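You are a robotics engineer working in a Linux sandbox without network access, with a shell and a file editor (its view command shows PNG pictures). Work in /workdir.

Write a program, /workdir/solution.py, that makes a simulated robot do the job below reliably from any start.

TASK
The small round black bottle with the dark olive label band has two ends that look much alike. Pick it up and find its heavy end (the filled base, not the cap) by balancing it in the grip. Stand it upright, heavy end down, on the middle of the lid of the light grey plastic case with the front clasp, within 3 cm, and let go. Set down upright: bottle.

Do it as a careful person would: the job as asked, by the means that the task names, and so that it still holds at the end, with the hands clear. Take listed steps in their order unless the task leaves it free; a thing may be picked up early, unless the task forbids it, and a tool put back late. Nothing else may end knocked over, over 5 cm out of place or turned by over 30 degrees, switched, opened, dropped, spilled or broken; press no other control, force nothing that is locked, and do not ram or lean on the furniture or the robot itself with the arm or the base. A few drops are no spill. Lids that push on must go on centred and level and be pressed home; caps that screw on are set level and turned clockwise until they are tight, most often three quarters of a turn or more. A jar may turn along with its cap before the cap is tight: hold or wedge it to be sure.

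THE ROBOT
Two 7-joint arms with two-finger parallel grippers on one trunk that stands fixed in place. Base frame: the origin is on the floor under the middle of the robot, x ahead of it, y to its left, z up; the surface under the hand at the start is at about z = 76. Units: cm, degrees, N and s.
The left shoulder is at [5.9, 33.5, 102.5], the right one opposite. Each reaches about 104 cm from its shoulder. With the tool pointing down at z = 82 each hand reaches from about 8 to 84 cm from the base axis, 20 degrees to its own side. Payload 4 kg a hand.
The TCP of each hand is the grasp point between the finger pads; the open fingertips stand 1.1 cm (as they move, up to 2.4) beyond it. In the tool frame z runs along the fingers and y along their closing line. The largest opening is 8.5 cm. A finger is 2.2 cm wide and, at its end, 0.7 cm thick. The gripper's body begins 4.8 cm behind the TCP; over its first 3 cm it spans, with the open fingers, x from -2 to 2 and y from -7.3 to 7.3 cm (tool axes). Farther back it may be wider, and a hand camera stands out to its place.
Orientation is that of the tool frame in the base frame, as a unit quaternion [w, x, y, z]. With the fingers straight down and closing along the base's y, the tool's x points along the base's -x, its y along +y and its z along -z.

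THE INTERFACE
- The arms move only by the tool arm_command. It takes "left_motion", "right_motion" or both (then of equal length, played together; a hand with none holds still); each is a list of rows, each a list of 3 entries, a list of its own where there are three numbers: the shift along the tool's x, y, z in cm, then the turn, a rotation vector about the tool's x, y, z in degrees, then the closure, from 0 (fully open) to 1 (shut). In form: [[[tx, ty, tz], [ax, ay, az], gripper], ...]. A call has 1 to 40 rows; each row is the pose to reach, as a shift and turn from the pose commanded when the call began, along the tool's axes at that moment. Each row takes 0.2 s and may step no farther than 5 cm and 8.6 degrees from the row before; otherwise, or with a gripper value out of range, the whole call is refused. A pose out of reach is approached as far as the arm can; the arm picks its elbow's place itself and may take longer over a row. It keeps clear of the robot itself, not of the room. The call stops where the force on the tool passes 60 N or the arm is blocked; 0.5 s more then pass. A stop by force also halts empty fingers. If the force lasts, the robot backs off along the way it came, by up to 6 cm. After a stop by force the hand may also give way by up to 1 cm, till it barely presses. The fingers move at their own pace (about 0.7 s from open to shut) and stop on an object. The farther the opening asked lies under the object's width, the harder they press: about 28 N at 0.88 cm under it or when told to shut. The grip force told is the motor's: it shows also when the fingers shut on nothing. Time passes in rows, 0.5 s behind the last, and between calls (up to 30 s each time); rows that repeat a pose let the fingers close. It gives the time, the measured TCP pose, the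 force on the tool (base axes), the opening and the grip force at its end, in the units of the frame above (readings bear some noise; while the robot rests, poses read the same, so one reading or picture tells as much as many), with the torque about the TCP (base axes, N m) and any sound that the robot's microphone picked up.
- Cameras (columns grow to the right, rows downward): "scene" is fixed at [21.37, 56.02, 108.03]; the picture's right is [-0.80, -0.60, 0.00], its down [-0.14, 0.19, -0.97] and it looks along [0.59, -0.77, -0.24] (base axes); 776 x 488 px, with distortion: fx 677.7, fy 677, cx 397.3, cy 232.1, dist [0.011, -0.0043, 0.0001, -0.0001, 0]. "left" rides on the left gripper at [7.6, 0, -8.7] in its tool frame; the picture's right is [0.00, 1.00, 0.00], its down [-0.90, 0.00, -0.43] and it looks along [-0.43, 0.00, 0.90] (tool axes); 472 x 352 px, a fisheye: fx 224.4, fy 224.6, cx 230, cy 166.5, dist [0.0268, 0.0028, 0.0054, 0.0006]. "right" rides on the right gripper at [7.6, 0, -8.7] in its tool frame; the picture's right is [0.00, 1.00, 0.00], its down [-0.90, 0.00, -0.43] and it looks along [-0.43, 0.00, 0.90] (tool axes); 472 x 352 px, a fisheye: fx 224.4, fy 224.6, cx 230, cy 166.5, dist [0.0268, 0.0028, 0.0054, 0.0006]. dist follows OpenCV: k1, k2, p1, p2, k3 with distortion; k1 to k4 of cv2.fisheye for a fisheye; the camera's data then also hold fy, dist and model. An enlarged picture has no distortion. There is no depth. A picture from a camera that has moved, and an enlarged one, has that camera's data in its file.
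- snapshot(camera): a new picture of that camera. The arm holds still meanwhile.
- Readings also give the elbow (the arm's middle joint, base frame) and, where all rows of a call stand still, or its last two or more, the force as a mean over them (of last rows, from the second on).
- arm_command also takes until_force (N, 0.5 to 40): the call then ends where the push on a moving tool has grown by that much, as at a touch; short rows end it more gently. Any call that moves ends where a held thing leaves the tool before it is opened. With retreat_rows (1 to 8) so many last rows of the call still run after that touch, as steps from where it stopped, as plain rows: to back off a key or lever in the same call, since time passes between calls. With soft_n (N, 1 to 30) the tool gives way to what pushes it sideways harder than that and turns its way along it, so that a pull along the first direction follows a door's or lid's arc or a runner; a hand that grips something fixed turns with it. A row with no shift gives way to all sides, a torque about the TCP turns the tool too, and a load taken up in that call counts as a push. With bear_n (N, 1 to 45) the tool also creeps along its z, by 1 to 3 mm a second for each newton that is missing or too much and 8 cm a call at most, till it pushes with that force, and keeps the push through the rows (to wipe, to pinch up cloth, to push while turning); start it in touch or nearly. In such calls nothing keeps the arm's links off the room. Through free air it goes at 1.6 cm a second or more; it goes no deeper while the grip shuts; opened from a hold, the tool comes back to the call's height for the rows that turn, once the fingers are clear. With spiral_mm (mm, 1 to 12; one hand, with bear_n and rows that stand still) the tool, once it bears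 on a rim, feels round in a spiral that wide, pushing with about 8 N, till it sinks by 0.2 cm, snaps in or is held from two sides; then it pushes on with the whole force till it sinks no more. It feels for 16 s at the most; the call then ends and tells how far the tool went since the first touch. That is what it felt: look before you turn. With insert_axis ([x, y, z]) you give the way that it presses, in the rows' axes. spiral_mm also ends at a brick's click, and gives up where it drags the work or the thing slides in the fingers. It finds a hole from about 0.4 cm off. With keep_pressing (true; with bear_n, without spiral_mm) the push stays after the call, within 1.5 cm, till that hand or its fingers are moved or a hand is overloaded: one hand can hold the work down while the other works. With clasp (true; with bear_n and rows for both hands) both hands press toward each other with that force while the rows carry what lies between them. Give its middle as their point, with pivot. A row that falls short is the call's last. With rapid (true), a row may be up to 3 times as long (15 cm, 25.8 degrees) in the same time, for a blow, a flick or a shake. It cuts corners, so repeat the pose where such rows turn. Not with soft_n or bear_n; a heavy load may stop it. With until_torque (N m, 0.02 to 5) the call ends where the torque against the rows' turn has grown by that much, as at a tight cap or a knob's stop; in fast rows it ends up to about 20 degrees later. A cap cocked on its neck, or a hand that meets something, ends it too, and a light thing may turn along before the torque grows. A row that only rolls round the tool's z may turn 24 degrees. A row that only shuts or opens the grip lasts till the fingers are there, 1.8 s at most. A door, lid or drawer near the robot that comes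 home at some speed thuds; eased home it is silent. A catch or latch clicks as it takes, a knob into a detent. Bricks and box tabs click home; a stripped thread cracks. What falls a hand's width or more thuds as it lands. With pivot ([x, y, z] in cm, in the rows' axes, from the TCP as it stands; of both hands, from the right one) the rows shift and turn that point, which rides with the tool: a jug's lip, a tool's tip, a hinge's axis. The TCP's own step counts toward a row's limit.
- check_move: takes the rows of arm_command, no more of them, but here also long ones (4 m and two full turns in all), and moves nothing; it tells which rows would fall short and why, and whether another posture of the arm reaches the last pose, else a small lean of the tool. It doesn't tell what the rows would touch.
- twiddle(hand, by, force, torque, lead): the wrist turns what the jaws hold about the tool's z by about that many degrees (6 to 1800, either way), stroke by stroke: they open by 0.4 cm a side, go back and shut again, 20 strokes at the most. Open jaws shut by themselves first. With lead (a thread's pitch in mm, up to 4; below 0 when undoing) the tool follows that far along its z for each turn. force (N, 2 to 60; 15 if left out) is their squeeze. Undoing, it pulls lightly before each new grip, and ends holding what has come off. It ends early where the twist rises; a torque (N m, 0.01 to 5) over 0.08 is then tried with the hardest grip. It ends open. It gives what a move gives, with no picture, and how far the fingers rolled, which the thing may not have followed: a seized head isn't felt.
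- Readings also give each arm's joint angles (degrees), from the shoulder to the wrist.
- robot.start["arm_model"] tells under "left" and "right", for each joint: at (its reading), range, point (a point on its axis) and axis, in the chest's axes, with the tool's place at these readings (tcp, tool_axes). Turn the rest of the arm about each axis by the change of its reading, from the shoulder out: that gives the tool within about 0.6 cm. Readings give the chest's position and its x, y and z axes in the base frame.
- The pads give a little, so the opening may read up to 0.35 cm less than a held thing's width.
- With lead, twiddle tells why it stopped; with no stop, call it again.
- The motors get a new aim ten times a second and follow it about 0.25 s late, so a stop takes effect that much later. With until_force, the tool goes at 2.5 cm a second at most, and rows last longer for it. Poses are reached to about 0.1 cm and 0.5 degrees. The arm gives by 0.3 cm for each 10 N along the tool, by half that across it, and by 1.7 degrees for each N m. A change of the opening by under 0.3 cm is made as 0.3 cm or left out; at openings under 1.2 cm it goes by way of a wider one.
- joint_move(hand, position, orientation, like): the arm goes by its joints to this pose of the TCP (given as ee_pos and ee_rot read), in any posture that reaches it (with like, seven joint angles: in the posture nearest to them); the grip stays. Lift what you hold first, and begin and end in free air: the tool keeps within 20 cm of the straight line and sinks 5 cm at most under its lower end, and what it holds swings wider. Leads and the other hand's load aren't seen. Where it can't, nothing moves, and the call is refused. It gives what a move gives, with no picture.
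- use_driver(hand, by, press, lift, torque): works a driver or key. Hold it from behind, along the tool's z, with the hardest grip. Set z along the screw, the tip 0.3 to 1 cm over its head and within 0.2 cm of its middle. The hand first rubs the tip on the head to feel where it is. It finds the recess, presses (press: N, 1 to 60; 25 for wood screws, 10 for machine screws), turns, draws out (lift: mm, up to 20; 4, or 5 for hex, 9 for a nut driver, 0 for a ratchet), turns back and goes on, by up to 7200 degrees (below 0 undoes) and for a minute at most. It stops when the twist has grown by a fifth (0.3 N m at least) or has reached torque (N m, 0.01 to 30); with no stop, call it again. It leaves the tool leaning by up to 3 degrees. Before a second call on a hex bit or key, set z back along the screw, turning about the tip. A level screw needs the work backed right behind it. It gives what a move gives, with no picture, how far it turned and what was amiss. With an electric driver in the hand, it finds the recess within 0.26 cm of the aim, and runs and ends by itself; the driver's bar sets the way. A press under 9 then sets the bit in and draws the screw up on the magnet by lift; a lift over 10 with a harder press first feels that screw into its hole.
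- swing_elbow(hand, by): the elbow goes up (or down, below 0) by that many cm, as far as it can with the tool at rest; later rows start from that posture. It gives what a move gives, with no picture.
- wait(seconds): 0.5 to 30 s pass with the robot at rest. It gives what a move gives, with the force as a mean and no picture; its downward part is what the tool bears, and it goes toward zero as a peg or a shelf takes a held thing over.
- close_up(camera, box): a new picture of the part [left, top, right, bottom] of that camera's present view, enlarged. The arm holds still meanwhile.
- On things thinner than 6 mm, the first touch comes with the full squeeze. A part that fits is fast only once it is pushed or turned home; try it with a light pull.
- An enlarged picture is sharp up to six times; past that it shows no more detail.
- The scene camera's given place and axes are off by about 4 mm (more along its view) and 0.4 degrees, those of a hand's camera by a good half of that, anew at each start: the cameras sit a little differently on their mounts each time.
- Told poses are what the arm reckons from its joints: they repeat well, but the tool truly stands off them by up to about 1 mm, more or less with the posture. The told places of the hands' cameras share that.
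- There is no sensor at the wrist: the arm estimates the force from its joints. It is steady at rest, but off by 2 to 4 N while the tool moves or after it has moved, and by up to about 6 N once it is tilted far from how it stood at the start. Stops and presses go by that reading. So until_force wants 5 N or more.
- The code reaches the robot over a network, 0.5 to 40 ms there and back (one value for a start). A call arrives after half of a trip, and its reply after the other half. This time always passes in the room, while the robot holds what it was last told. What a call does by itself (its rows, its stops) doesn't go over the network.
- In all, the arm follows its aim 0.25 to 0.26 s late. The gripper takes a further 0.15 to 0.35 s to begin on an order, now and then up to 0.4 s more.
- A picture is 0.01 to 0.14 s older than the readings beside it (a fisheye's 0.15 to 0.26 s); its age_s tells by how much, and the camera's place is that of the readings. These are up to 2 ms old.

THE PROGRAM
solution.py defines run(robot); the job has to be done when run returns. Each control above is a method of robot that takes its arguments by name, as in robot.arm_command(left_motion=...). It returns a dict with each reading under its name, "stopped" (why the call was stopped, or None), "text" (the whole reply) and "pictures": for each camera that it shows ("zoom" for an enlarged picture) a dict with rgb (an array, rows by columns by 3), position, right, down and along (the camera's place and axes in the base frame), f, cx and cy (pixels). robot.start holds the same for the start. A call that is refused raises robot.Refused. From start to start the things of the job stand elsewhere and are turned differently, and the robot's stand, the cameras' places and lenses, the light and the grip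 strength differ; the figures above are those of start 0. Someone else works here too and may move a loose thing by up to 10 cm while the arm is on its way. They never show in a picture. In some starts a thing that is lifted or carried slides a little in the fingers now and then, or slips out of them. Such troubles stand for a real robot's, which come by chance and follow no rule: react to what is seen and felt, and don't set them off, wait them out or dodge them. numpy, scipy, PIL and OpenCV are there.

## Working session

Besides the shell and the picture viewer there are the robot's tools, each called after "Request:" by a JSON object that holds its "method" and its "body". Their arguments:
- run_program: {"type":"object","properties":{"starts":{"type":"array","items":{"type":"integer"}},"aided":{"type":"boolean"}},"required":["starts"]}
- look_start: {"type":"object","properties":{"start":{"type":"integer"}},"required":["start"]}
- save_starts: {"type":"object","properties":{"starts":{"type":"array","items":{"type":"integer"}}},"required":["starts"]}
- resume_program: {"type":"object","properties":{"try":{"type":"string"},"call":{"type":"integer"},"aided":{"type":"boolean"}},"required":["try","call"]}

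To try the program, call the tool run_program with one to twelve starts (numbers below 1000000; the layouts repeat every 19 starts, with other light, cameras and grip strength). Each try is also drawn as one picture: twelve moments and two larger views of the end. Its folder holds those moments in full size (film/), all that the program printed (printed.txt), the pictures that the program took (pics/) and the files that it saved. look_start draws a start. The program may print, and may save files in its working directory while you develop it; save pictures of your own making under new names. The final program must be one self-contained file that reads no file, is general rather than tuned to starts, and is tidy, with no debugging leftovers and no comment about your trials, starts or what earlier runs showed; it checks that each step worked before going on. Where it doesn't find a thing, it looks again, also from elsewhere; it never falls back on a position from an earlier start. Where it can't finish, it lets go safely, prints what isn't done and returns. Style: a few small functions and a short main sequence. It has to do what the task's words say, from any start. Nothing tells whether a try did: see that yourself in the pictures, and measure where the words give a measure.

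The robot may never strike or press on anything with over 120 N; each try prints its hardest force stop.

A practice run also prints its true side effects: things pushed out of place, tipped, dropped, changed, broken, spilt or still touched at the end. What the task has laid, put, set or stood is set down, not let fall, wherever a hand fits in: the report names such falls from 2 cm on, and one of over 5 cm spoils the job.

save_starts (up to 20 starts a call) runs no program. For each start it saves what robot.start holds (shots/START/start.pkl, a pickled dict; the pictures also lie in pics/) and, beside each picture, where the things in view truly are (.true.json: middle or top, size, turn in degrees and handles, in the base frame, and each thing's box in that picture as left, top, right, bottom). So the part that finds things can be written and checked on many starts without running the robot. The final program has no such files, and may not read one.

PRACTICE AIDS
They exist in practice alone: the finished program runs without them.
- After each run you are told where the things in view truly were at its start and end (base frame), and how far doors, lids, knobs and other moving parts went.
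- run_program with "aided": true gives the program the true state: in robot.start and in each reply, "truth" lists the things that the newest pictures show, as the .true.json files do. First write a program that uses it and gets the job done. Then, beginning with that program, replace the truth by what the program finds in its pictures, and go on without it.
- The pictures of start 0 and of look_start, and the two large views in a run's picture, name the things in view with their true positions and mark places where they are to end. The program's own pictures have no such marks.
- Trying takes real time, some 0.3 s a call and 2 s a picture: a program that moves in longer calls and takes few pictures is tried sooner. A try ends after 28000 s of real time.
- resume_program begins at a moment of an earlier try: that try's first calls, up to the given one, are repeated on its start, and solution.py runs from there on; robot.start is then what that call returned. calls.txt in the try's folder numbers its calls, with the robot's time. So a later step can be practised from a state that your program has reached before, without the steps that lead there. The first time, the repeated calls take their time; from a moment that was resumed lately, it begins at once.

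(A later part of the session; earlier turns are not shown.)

Request:
{"method": "run_program", "body": {"starts": [66,67,68,69,70,71,72,73,74,75]}}

```text
start 66: the program ran to its end; ended at 241 s after 299 calls; force stops 0; side effects: none; picture: runs/038_start66/film.png
truly, at the start (base frame, cm): flux bottle middle [68.1, -16.6, 77.6], turned -93.0 degrees; socket set case middle [71.5, 6.3, 78.0], turned -95.0 degrees; flux bottle cap middle [66.5, -16.5, 77.7], turned -93.0 degrees; desk display middle [77.0, -17.0, 81.0], turned -91.0 degrees; loyalty card middle [87.4, 21.4, 76.0], turned -101.0 degrees
truly, at the end (base frame, cm): flux bottle middle [71.7, 5.1, 82.0], turned 133.0 degrees; socket set case middle [71.5, 6.3, 78.0], turned -95.0 degrees; flux bottle cap middle [71.7, 5.1, 83.6], turned 133.0 degrees; desk display middle [77.0, -17.0, 81.0], turned -91.0 degrees; black patch cable middle [83.3, 44.1, 76.3]
truly, parts that move: wire stripper handle turns from 0 (shut) to 18 (open) degrees: 0 at the start, 0 to 0 on the way, 0 at the end; first plate screw turns from 1080 (shut) to 0 (open) degrees: 1080 at the start, 1080 to 1080 on the way, 1080 at the end; spinner wheel turns from 0 (shut) to 360 (open) degrees: -0 at the start, -0 to -0 on the way, -0 at the end; clamp strap slides from 2 (shut) to 0 (open) mm: 0.1 at the start, 0.1 to 0.1 on the way, 0.1 at the end; near clamp screw turns from 720 (shut) to 0 (open) degrees: 0 at the start, 0 to 0 on the way, 0 at the end; second plate screw turns from 1080 (shut) to 0 (open) degrees: 1080 at the start, 1080 to 1080 on the way, 1080 at the end; white dimmer knob turns from 0 (shut) to 300 (open) degrees: 0 at the start, 0 to 0 on the way, 0 at the end
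Pinched -0.6 cm from the middle with 2.1 N: swung by -30 degrees.
Pinched +0.6 cm from the middle with 2.3 N: swung by +2 degrees.
Pinched -0.8 cm from the middle with 1.3 N: swung by -28 degrees.
Pinched +0.8 cm from the middle with 1.5 N: swung by +10 degrees.
Pinched -0.6 cm from the middle with 1.3 N: swung by -27 degrees.
Pinched +0.6 cm from the middle with 1.6 N: swung by +2 degrees.
Pinched -0.6 cm from the middle with 1.4 N: swung by -26 degrees.
Pinched +0.5 cm from the middle with 1.7 N: swung by +0 degrees.
Pinched -0.6 cm from the middle with 1.8 N: swung by -27 degrees.
Pinched +0.6 cm from the middle with 1.6 N: swung by -2 degrees.
Done: the bottle stands on its heavy end in the middle of the lid.

start 67: the program ran to its end; ended at 540 s after 634 calls; force stops 0; side effects: none; picture: runs/038_start67/film.png
truly, at the start (base frame, cm): flux bottle middle [68.1, -11.6, 77.6], turned -93.0 degrees; socket set case middle [69.0, 8.4, 78.0], turned 141.0 degrees; flux bottle cap middle [66.5, -11.5, 77.7], turned -93.0 degrees; desk display middle [77.0, -12.0, 81.0], turned -91.0 degrees; extension cord middle [87.0, -20.3, 76.4]
truly, at the end (base frame, cm): flux bottle middle [69.2, 8.0, 82.0], turned -138.0 degrees; socket set case middle [69.0, 8.4, 78.0], turned 141.0 degrees; flux bottle cap middle [69.2, 8.0, 83.6], turned -138.0 degrees; desk display middle [77.0, -12.0, 81.0], turned -91.0 degrees; black patch cable middle [83.3, 49.1, 76.3]
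truly, parts that move: wire stripper handle turns from 0 (shut) to 18 (open) degrees: 0 at the start, 0 to 0 on the way, 0 at the end; first plate screw turns from 1080 (shut) to 0 (open) degrees: 1080 at the start, 1080 to 1080 on the way, 1080 at the end; spinner wheel turns from 0 (shut) to 360 (open) degrees: -0 at the start, -0 to -0 on the way, -0 at the end; clamp strap slides from 2 (shut) to 0 (open) mm: 0.1 at the start, 0.1 to 0.1 on the way, 0.1 at the end; near clamp screw turns from 720 (shut) to 0 (open) degrees: 0 at the start, 0 to 0 on the way, 0 at the end; white dimmer knob turns from 0 (shut) to 300 (open) degrees: 0 at the start, 0 to 0 on the way, 0 at the end; far clamp screw turns from 720 (shut) to 0 (open) degrees: 0 at the start, 0 to 0 on the way, 0 at the end
Pinched -1.2 cm from the middle with 2.8 N: swung by -22 degrees.
Pinched +1.5 cm from the middle with 3.8 N: swung by +0 degrees.
Pinched -1.2 cm from the middle with 2.8 N: swung by -21 degrees.
Pinched +1.2 cm from the middle with 3.4 N: swung by +0 degrees.
Pinched -1.1 cm from the middle with 3.2 N: swung by -2 degrees.
Pinched +1.4 cm from the middle with 3.2 N: swung by +3 degrees.
Pinched -1.3 cm from the middle with 3.0 N: swung by -20 degrees.
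Pinched +1.6 cm from the middle with 3.5 N: swung by +0 degrees.
Pinched -1.5 cm from the middle with 2.9 N: swung by -21 degrees.
Pinched +1.6 cm from the middle with 3.8 N: swung by +3 degrees.
Pinched -1.1 cm from the middle with 2.6 N: swung by -3 degrees.
Pinched +1.7 cm from the middle with 3.9 N: swung by -2 degrees.
Pinched +1.7 cm from the middle with 2.9 N: swung by +0 degrees.
Starting over: a move ended early (stopped in row 5 (right hand): the held thing left the tool; the commanded pose is now the measured one).
Starting over: the bottle is not in the fingers.
Starting over: a move ended early (stopped in row 3 (right hand): the held thing left the tool; the commanded pose is now the measured one).
Done: the bottle stands on its heavy end in the middle of the lid.

start 68: the program ran to its end; ended at 353 s after 417 calls; force stops 0; side effects: none; picture: runs/038_start68/film.png
truly, at the start (base frame, cm): flux bottle middle [73.1, -11.6, 77.6], turned -93.0 degrees; socket set case middle [76.9, 8.2, 78.0], turned 159.0 degrees; flux bottle cap middle [71.5, -11.5, 77.7], turned -93.0 degrees; desk display middle [82.0, -12.0, 81.0], turned -91.0 degrees
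truly, at the end (base frame, cm): flux bottle middle [76.8, 7.9, 82.0], turned 134.0 degrees; socket set case middle [76.9, 8.2, 78.0], turned 159.0 degrees; flux bottle cap middle [76.8, 7.9, 83.6], turned 134.0 degrees; desk display middle [82.0, -12.0, 81.0], turned -91.0 degrees
truly, parts that move: wire stripper handle turns from 0 (shut) to 18 (open) degrees: 0 at the start, 0 to 0 on the way, 0 at the end; first plate screw turns from 1080 (shut) to 0 (open) degrees: 1080 at the start, 1080 to 1080 on the way, 1080 at the end; spinner wheel turns from 0 (shut) to 360 (open) degrees: -0 at the start, -0 to -0 on the way, -0 at the end; clamp strap slides from 2 (shut) to 0 (open) mm: 0.1 at the start, 0.1 to 0.1 on the way, 0.1 at the end; near clamp screw turns from 720 (shut) to 0 (open) degrees: 0 at the start, 0 to 0 on the way, 0 at the end; white dimmer knob turns from 0 (shut) to 300 (open) degrees: 0 at the start, 0 to 0 on the way, 0 at the end; far clamp screw turns from 720 (shut) to 0 (open) degrees: 0 at the start, 0 to 0 on the way, 0 at the end
Pinched -0.9 cm from the middle with 2.5 N: swung by -12 degrees.
Pinched +1.2 cm from the middle with 3.4 N: swung by -2 degrees.
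Pinched -1.2 cm from the middle with 2.9 N: swung by -2 degrees.
Pinched +1.4 cm from the middle with 3.0 N: swung by -3 degrees.
Pinched -1.2 cm from the middle with 2.7 N: swung by -9 degrees.
Pinched +1.3 cm from the middle with 3.0 N: swung by +2 degrees.
Pinched -0.6 cm from the middle with 1.8 N: swung by -27 degrees.
Pinched +1.5 cm from the middle with 3.0 N: swung by +3 degrees.
Pinched -0.6 cm from the middle with 1.6 N: swung by -16 degrees.
Pinched +1.7 cm from the middle with 3.0 N: swung by +3 degrees.
Done: the bottle stands on its heavy end in the middle of the lid.

start 69: the program ran to its end; ended at 342 s after 427 calls; force stops 0; side effects: none; picture: runs/038_start69/film.png
truly, at the start (base frame, cm): flux bottle middle [68.1, -6.6, 77.6], turned -93.0 degrees; socket set case middle [72.2, 14.3, 78.0], turned -101.0 degrees; flux bottle cap middle [66.5, -6.5, 77.7], turned -93.0 degrees; desk display middle [77.0, -7.0, 81.0], turned -91.0 degrees; extension cord middle [87.0, -15.3, 76.4]
truly, at the end (base frame, cm): flux bottle middle [72.2, 13.7, 82.0], turned 137.0 degrees; socket set case middle [72.2, 14.3, 78.0], turned -101.0 degrees; flux bottle cap middle [72.2, 13.7, 83.6], turned 137.0 degrees; desk display middle [77.0, -7.0, 81.0], turned -91.0 degrees; screw bag middle [89.5, 13.9, 76.5], its own corners [[84.8, 12.5, 76.5], [90.9, 9.2, 76.4], [94.0, 15.1, 76.5], [88.1, 18.3, 76.6]], 100% lying open; mounting screw middle [89.3, 14.7, 76.3], turned 6.0 degrees; mounting screw middle [89.7, 13.7, 76.3], turned 13.0 degrees; mounting screw middle [90.2, 12.8, 76.2], turned 18.0 degrees; loyalty card middle [87.4, 31.4, 76.0], turned -101.0 degrees
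truly, parts that move: near clamp screw turns from 720 (shut) to 0 (open) degrees: 0 at the start, 0 to 0 on the way, 0 at the end; wire stripper handle turns from 0 (shut) to 18 (open) degrees: 0 at the start, 0 to 0 on the way, 0 at the end; clamp strap slides from 2 (shut) to 0 (open) mm: 0.1 at the start, 0.1 to 0.1 on the way, 0.1 at the end; white dimmer knob turns from 0 (shut) to 300 (open) degrees: 0 at the start, 0 to 0 on the way, 0 at the end; first plate screw turns from 1080 (shut) to 0 (open) degrees: 1080 at the start, 1080 to 1080 on the way, 1080 at the end; far clamp screw turns from 720 (shut) to 0 (open) degrees: 0 at the start, 0 to 0 on the way, 0 at the end
Pinched -1.3 cm from the middle with 2.5 N: swung by -2 degrees.
Pinched +1.7 cm from the middle with 3.6 N: swung by +2 degrees.
Pinched -2.0 cm from the middle with 4.2 N: swung by -18 degrees.
Pinched +1.8 cm from the middle with 4.6 N: swung by +2 degrees.
Pinched -1.8 cm from the middle with 3.8 N: swung by -20 degrees.
Pinched +1.8 cm from the middle with 4.7 N: swung by +0 degrees.
Pinched -1.8 cm from the middle with 3.5 N: swung by -20 degrees.
Pinched +1.8 cm from the middle with 4.6 N: swung by +0 degrees.
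Pinched -1.6 cm from the middle with 3.3 N: swung by -18 degrees.
Pinched +1.6 cm from the middle with 4.2 N: swung by +0 degrees.
Pinched -1.4 cm from the middle with 3.0 N: swung by -12 degrees.
Pinched +1.6 cm from the middle with 3.7 N: swung by -2 degrees.
Pinched -1.7 cm from the middle with 4.3 N: swung by -8 degrees.
Done: the bottle stands on its heavy end in the middle of the lid.

start 70: the program ran to its end; ended at 438 s after 490 calls; force stops 0; side effects: none; picture: runs/038_start70/film.png
truly, at the start (base frame, cm): flux bottle middle [73.1, -6.6, 77.6], turned -93.0 degrees; socket set case middle [76.8, 13.5, 78.0], turned -14.0 degrees; flux bottle cap middle [71.5, -6.5, 77.7], turned -93.0 degrees; desk display middle [82.0, -7.0, 81.0], turned -91.0 degrees
truly, at the end (base frame, cm): flux bottle middle [76.7, 13.8, 82.0], turned 20.0 degrees; socket set case middle [76.8, 13.6, 78.0], turned -14.0 degrees; flux bottle cap middle [76.7, 13.8, 83.6], turned 20.0 degrees; desk display middle [82.7, -7.0, 81.0], turned -96.0 degrees
truly, parts that move: wire stripper handle turns from 0 (shut) to 18 (open) degrees: 0 at the start, 0 to 0 on the way, 0 at the end; spinner wheel turns from 0 (shut) to 360 (open) degrees: -0 at the start, -0 to -0 on the way, -0 at the end; white dimmer knob turns from 0 (shut) to 300 (open) degrees: 0 at the start, 0 to 0 on the way, 0 at the end; clamp strap slides from 2 (shut) to 0 (open) mm: 0.1 at the start, 0.1 to 0.1 on the way, 0.1 at the end; near clamp screw turns from 720 (shut) to 0 (open) degrees: 0 at the start, 0 to 0 on the way, 0 at the end; far clamp screw turns from 720 (shut) to 0 (open) degrees: 0 at the start, 0 to 0 on the way, 0 at the end
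Pinched -1.2 cm from the middle with 2.5 N: swung by -21 degrees.
Pinched +0.6 cm from the middle with 2.2 N: swung by -2 degrees.
Pinched -0.9 cm from the middle with 2.4 N: swung by -8 degrees.
Pinched +0.7 cm from the middle with 1.8 N: swung by +2 degrees.
Pinched -1.1 cm from the middle with 2.6 N: swung by -2 degrees.
Pinched +0.6 cm from the middle with 1.8 N: swung by +3 degrees.
Pinched -0.6 cm from the middle with 1.7 N: swung by -26 degrees.
Pinched +0.6 cm from the middle with 1.5 N: swung by +0 degrees.
Pinched -0.6 cm from the middle with 1.9 N: swung by -27 degrees.
Starting over: a move ended early (stopped in row 8 (right hand): the held thing left the tool; the commanded pose is now the measured one).
Starting over: a move ended early (stopped in row 5 (right hand): the held thing left the tool; the commanded pose is now the measured one).
Starting over: a move ended early (stopped in row 10 (right hand): the held thing left the tool; the commanded pose is now the measured one).
Done: the bottle stands on its heavy end in the middle of the lid.

start 71: the program ran to its end; ended at 300 s after 354 calls; force stops 0; side effects: none; picture: runs/038_start71/film.png
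truly, at the start (base frame, cm): flux bottle middle [73.1, -11.6, 77.6], turned -93.0 degrees; socket set case middle [74.5, 10.5, 78.0], turned 10.0 degrees; flux bottle cap middle [71.5, -11.5, 77.7], turned -93.0 degrees; desk display middle [82.0, -12.0, 81.0], turned -91.0 degrees
truly, at the end (base frame, cm): flux bottle middle [74.3, 10.3, 82.0], turned 137.0 degrees; socket set case middle [74.5, 10.5, 78.0], turned 9.0 degrees; flux bottle cap middle [74.3, 10.3, 83.6], turned 137.0 degrees; desk display middle [82.0, -12.0, 81.0], turned -91.0 degrees
truly, parts that move: near clamp screw turns from 720 (shut) to 0 (open) degrees: 0 at the start, 0 to 0 on the way, 0 at the end; wire stripper handle turns from 0 (shut) to 18 (open) degrees: 0 at the start, 0 to 0 on the way, 0 at the end; clamp strap slides from 2 (shut) to 0 (open) mm: 0.1 at the start, 0.1 to 0.1 on the way, 0.1 at the end; white dimmer knob turns from 0 (shut) to 300 (open) degrees: 0 at the start, 0 to 0 on the way, 0 at the end; far clamp screw turns from 720 (shut) to 0 (open) degrees: 0 at the start, 0 to 0 on the way, 0 at the end
Pinched -1.2 cm from the middle with 3.0 N: swung by -21 degrees.
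Pinched +1.6 cm from the middle with 3.6 N: swung by -3 degrees.
Pinched -1.4 cm from the middle with 3.1 N: swung by -21 degrees.
Pinched +1.7 cm from the middle with 4.1 N: swung by +0 degrees.
Pinched +1.7 cm from the middle with 3.8 N: swung by -2 degrees.
Pinched -1.3 cm from the middle with 3.1 N: swung by -21 degrees.
Pinched +1.7 cm from the middle with 3.9 N: swung by -3 degrees.
Pinched -1.3 cm from the middle with 2.8 N: swung by -21 degrees.
Done: the bottle stands on its heavy end in the middle of the lid.

start 72: the program ran to its end; ended at 232 s after 283 calls; force stops 0; side effects: none; picture: runs/038_start72/film.png
truly, at the start (base frame, cm): flux bottle middle [73.1, -6.6, 77.6], turned -93.0 degrees; socket set case middle [74.5, 13.4, 78.0], turned 120.0 degrees; flux bottle cap middle [71.5, -6.5, 77.7], turned -93.0 degrees; desk display middle [82.0, -7.0, 81.0], turned -91.0 degrees; loyalty card middle [92.4, 31.4, 76.0], turned -101.0 degrees
truly, at the end (base frame, cm): flux bottle middle [74.2, 13.0, 82.0], turned 138.0 degrees; socket set case middle [74.5, 13.4, 78.0], turned 120.0 degrees; flux bottle cap middle [74.2, 13.0, 83.6], turned 138.0 degrees; desk display middle [82.0, -7.0, 81.0], turned -91.0 degrees
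truly, parts that move: wire stripper handle turns from 0 (shut) to 18 (open) degrees: 0 at the start, 0 to 0 on the way, 0 at the end; spinner wheel turns from 0 (shut) to 360 (open) degrees: -0 at the start, -0 to -0 on the way, -0 at the end; clamp strap slides from 2 (shut) to 0 (open) mm: 0.1 at the start, 0.1 to 0.1 on the way, 0.1 at the end; near clamp screw turns from 720 (shut) to 0 (open) degrees: 0 at the start, 0 to 0 on the way, 0 at the end; white dimmer knob turns from 0 (shut) to 300 (open) degrees: 0 at the start, 0 to 0 on the way, 0 at the end; far clamp screw turns from 720 (shut) to 0 (open) degrees: 0 at the start, 0 to 0 on the way, 0 at the end
Pinched -0.9 cm from the middle with 2.0 N: swung by -24 degrees.
Pinched +0.7 cm from the middle with 2.2 N: swung by -3 degrees.
Pinched -0.8 cm from the middle with 1.5 N: swung by -26 degrees.
Pinched +1.0 cm from the middle with 2.1 N: swung by +2 degrees.
Pinched -0.6 cm from the middle with 1.8 N: swung by -26 degrees.
Pinched +0.7 cm from the middle with 1.2 N: swung by +20 degrees.
Pinched -0.5 cm from the middle with 1.9 N: swung by -27 degrees.
Pinched +0.5 cm from the middle with 1.4 N: swung by -2 degrees.
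Done: the bottle stands on its heavy end in the middle of the lid.

start 73: the program ran to its end; ended at 364 s after 428 calls; force stops 0; side effects: none; picture: runs/038_start73/film.png
truly, at the start (base frame, cm): flux bottle middle [63.1, -16.6, 77.6], turned -93.0 degrees; socket set case middle [68.6, 4.4, 78.0], turned -81.0 degrees; flux bottle cap middle [61.5, -16.5, 77.7], turned -93.0 degrees; loyalty card middle [82.4, 21.4, 76.0], turned -101.0 degrees; desk display middle [72.0, -17.0, 81.0], turned -91.0 degrees; mounting screw middle [84.3, 4.7, 76.3], turned 6.0 degrees; screw bag middle [84.5, 3.9, 76.5], its own corners [[79.8, 2.5, 76.5], [85.9, -0.8, 76.4], [89.0, 5.1, 76.5], [83.1, 8.3, 76.6]], 100% lying open; second plate screw middle [88.6, 16.7, 80.6], turned to 1080.0 degrees (shut 1080.0, open 0.0); mounting screw middle [84.7, 3.7, 76.3], turned 13.0 degrees; white dimmer knob middle [89.2, 12.6, 81.4], turned to 0.0 degrees (shut 0.0, open 300.0); white dimmer middle [89.2, 12.6, 79.3], turned -82.0 degrees; mounting screw middle [85.2, 2.8, 76.2], turned 18.0 degrees; first plate screw middle [89.8, 8.4, 80.6], turned to 1080.0 degrees (shut 1080.0, open 0.0); white metal box middle [89.3, 11.8, 78.0], turned -82.0 degrees; plastic vial middle [86.3, 30.8, 76.4], turned -86.0 degrees; black patch cable middle [78.3, 44.1, 76.3]
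truly, at the end (base frame, cm): flux bottle middle [67.9, 4.0, 82.0], turned 170.0 degrees; socket set case middle [68.6, 4.4, 78.0], turned -81.0 degrees; flux bottle cap middle [67.9, 4.0, 83.6], turned 170.0 degrees; desk display middle [72.0, -17.0, 81.0], turned -91.0 degrees; black patch cable middle [78.3, 44.1, 76.3]; screw bag middle [84.5, 3.9, 76.5], its own corners [[79.8, 2.5, 76.5], [85.9, -0.8, 76.4], [89.0, 5.1, 76.5], [83.1, 8.3, 76.6]], 100% lying open; mounting screw middle [84.3, 4.7, 76.3], turned 6.0 degrees; mounting screw middle [84.7, 3.7, 76.3], turned 13.0 degrees; mounting screw middle [85.2, 2.8, 76.2], turned 18.0 degrees; extension cord middle [86.0, -11.7, 76.6]; extension cord middle [82.0, -25.3, 76.4]; long screwdriver middle [92.4, -2.0, 77.1], turned 67.0 degrees
truly, parts that move: second plate screw turns from 1080 (shut) to 0 (open) degrees: 1080 at the start, 1080 to 1080 on the way, 1080 at the end; white dimmer knob turns from 0 (shut) to 300 (open) degrees: 0 at the start, 0 to 0 on the way, 0 at the end; first plate screw turns from 1080 (shut) to 0 (open) degrees: 1080 at the start, 1080 to 1080 on the way, 1080 at the end; near clamp screw turns from 720 (shut) to 0 (open) degrees: 0 at the start, 0 to 0 on the way, 0 at the end; wire stripper handle turns from 0 (shut) to 18 (open) degrees: 0 at the start, 0 to 0 on the way, 0 at the end; clamp strap slides from 2 (shut) to 0 (open) mm: 0.1 at the start, 0.1 to 0.1 on the way, 0.1 at the end
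Pinched -1.2 cm from the middle with 2.6 N: swung by -9 degrees.
Pinched +1.7 cm from the middle with 4.0 N: swung by -2 degrees.
Pinched -1.1 cm from the middle with 2.6 N: swung by -12 degrees.
Pinched +1.7 cm from the middle with 4.3 N: swung by +0 degrees.
Pinched -1.1 cm from the middle with 2.5 N: swung by -14 degrees.
Pinched +1.7 cm from the middle with 3.9 N: swung by -2 degrees.
Pinched -1.0 cm from the middle with 2.3 N: swung by -12 degrees.
Pinched +1.7 cm from the middle with 3.9 N: swung by -3 degrees.
Pinched -1.2 cm from the middle with 3.0 N: swung by -2 degrees.
Pinched +1.9 cm from the middle with 3.8 N: swung by -2 degrees.
Pinched -1.4 cm from the middle with 2.9 N: swung by -21 degrees.
Pinched +1.8 cm from the middle with 4.1 N: swung by +0 degrees.
Starting over: the bottle is not in the fingers.
Done: the bottle stands on its heavy end in the middle of the lid.

start 74: the program ran to its end; ended at 564 s after 670 calls; force stops 0; side effects: none; picture: runs/038_start74/film.png
truly, at the start (base frame, cm): flux bottle middle [73.1, -6.6, 77.6], turned -93.0 degrees; socket set case middle [73.7, 15.5, 78.0], turned -84.0 degrees; flux bottle cap middle [71.5, -6.5, 77.7], turned -93.0 degrees; desk display middle [82.0, -7.0, 81.0], turned -91.0 degrees
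truly, at the end (base frame, cm): flux bottle middle [73.8, 15.2, 82.0], turned 138.0 degrees; socket set case middle [73.7, 15.5, 78.0], turned -85.0 degrees; flux bottle cap middle [73.8, 15.2, 83.6], turned 138.0 degrees; desk display middle [82.0, -7.0, 81.0], turned -91.0 degrees
truly, parts that move: wire stripper handle turns from 0 (shut) to 18 (open) degrees: 0 at the start, 0 to 0 on the way, 0 at the end; spinner wheel turns from 0 (shut) to 360 (open) degrees: -0 at the start, -0 to -0 on the way, -0 at the end; clamp strap slides from 2 (shut) to 0 (open) mm: 0.1 at the start, 0.1 to 0.1 on the way, 0.1 at the end; near clamp screw turns from 720 (shut) to 0 (open) degrees: 0 at the start, 0 to 0 on the way, 0 at the end; white dimmer knob turns from 0 (shut) to 300 (open) degrees: 0 at the start, 0 to 0 on the way, 0 at the end; far clamp screw turns from 720 (shut) to 0 (open) degrees: 0 at the start, 0 to 0 on the way, 0 at the end
Pinched -1.2 cm from the middle with 3.1 N: swung by +0 degrees.
Pinched +1.4 cm from the middle with 2.8 N: swung by -2 degrees.
Pinched -1.2 cm from the middle with 2.3 N: swung by -15 degrees.
Pinched +1.7 cm from the middle with 3.0 N: swung by +12 degrees.
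Pinched -1.3 cm from the middle with 3.2 N: swung by -21 degrees.
Pinched +1.1 cm from the middle with 3.0 N: swung by -2 degrees.
Pinched -0.9 cm from the middle with 2.4 N: swung by -18 degrees.
Pinched +1.2 cm from the middle with 3.0 N: swung by +2 degrees.
Pinched -1.0 cm from the middle with 2.7 N: swung by -2 degrees.
Pinched +1.3 cm from the middle with 2.9 N: swung by -2 degrees.
Pinched -1.2 cm from the middle with 2.8 N: swung by -8 degrees.
Pinched +1.2 cm from the middle with 2.6 N: swung by +0 degrees.
Pinched +1.4 cm from the middle with 2.7 N: swung by +0 degrees.
Pinched -0.6 cm from the middle with 1.9 N: swung by -10 degrees.
Done: the bottle stands on its heavy end in the middle of the lid.

start 75: the program ran to its end; ended at 407 s after 454 calls; force stops 0; side effects: none; picture: runs/038_start75/film.png
truly, at the start (base frame, cm): flux bottle middle [73.1, -11.6, 77.6], turned -93.0 degrees; socket set case middle [75.6, 11.3, 78.0], turned 19.0 degrees; flux bottle cap middle [71.5, -11.5, 77.7], turned -93.0 degrees; desk display middle [82.0, -12.0, 81.0], turned -91.0 degrees; extension cord middle [92.0, -20.3, 76.4]
truly, at the end (base frame, cm): flux bottle middle [72.4, 15.5, 82.0], turned 138.0 degrees; socket set case middle [72.3, 16.1, 78.0], turned 22.0 degrees; flux bottle cap middle [72.4, 15.5, 83.6], turned 138.0 degrees; desk display middle [82.0, -12.0, 81.0], turned -91.0 degrees
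truly, parts that move: near clamp screw turns from 720 (shut) to 0 (open) degrees: 0 at the start, 0 to 0 on the way, 0 at the end; wire stripper handle turns from 0 (shut) to 18 (open) degrees: 0 at the start, 0 to 0 on the way, 0 at the end; clamp strap slides from 2 (shut) to 0 (open) mm: 0.1 at the start, 0.1 to 0.1 on the way, 0.1 at the end; far clamp screw turns from 720 (shut) to 0 (open) degrees: 0 at the start, 0 to 0 on the way, 0 at the end; white dimmer knob turns from 0 (shut) to 300 (open) degrees: 0 at the start, 0 to 0 on the way, 0 at the end; first plate screw turns from 1080 (shut) to 0 (open) degrees: 1080 at the start, 1080 to 1080 on the way, 1080 at the end; second plate screw turns from 1080 (shut) to 0 (open) degrees: 1080 at the start, 1080 to 1080 on the way, 1080 at the end
Pinched -1.0 cm from the middle with 2.6 N: swung by -8 degrees.
Pinched +0.5 cm from the middle with 2.2 N: swung by -2 degrees.
Pinched -1.0 cm from the middle with 2.4 N: swung by -9 degrees.
Pinched +0.7 cm from the middle with 1.3 N: swung by +0 degrees.
Pinched -1.2 cm from the middle with 2.8 N: swung by -6 degrees.
Pinched +0.5 cm from the middle with 1.8 N: swung by +2 degrees.
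Pinched -1.1 cm from the middle with 2.9 N: swung by -6 degrees.
Starting over: a move ended early (stopped in row 5 (right hand): the held thing left the tool; the commanded pose is now the measured one).
Starting over: a move ended early (stopped in row 8 (right hand): the held thing left the tool; the commanded pose is now the measured one).
Starting over: a move ended early (stopped in row 6 (right hand): the held thing left the tool; the commanded pose is now the measured one).
Done: the bottle stands on its heavy end in the middle of the lid.
```

```bash
cd /workdir; cmp solution.py dev/final_v2.py && echo same; wc solution.py; ls runs | tail -15; ls runs/038_start75; cat runs/038_start75/printed.txt | head -80
```

```text
same
  585  3395 27906 solution.py
036_start63
037_start52
037_start57
037_start60
037_start63
038_start66
038_start67
038_start68
038_start69
038_start70
038_start71
038_start72
038_start73
038_start74
038_start75
calls.txt
film
film.png
pics
printed.txt
solution.py
Pinched -1.0 cm from the middle with 2.6 N: swung by -8 degrees.
Pinched +0.5 cm from the middle with 2.2 N: swung by -2 degrees.
Pinched -1.0 cm from the middle with 2.4 N: swung by -9 degrees.
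Pinched +0.7 cm from the middle with 1.3 N: swung by +0 degrees.
Pinched -1.2 cm from the middle with 2.8 N: swung by -6 degrees.
Pinched +0.5 cm from the middle with 1.8 N: swung by +2 degrees.
Pinched -1.1 cm from the middle with 2.9 N: swung by -6 degrees.
Starting over: a move ended early (stopped in row 5 (right hand): the held thing left the tool; the commanded pose is now the measured one).
Starting over: a move ended early (stopped in row 8 (right hand): the held thing left the tool; the commanded pose is now the measured one).
Starting over: a move ended early (stopped in row 6 (right hand): the held thing left the tool; the commanded pose is now the measured one).
Done: the bottle stands on its heavy end in the middle of the lid.
```

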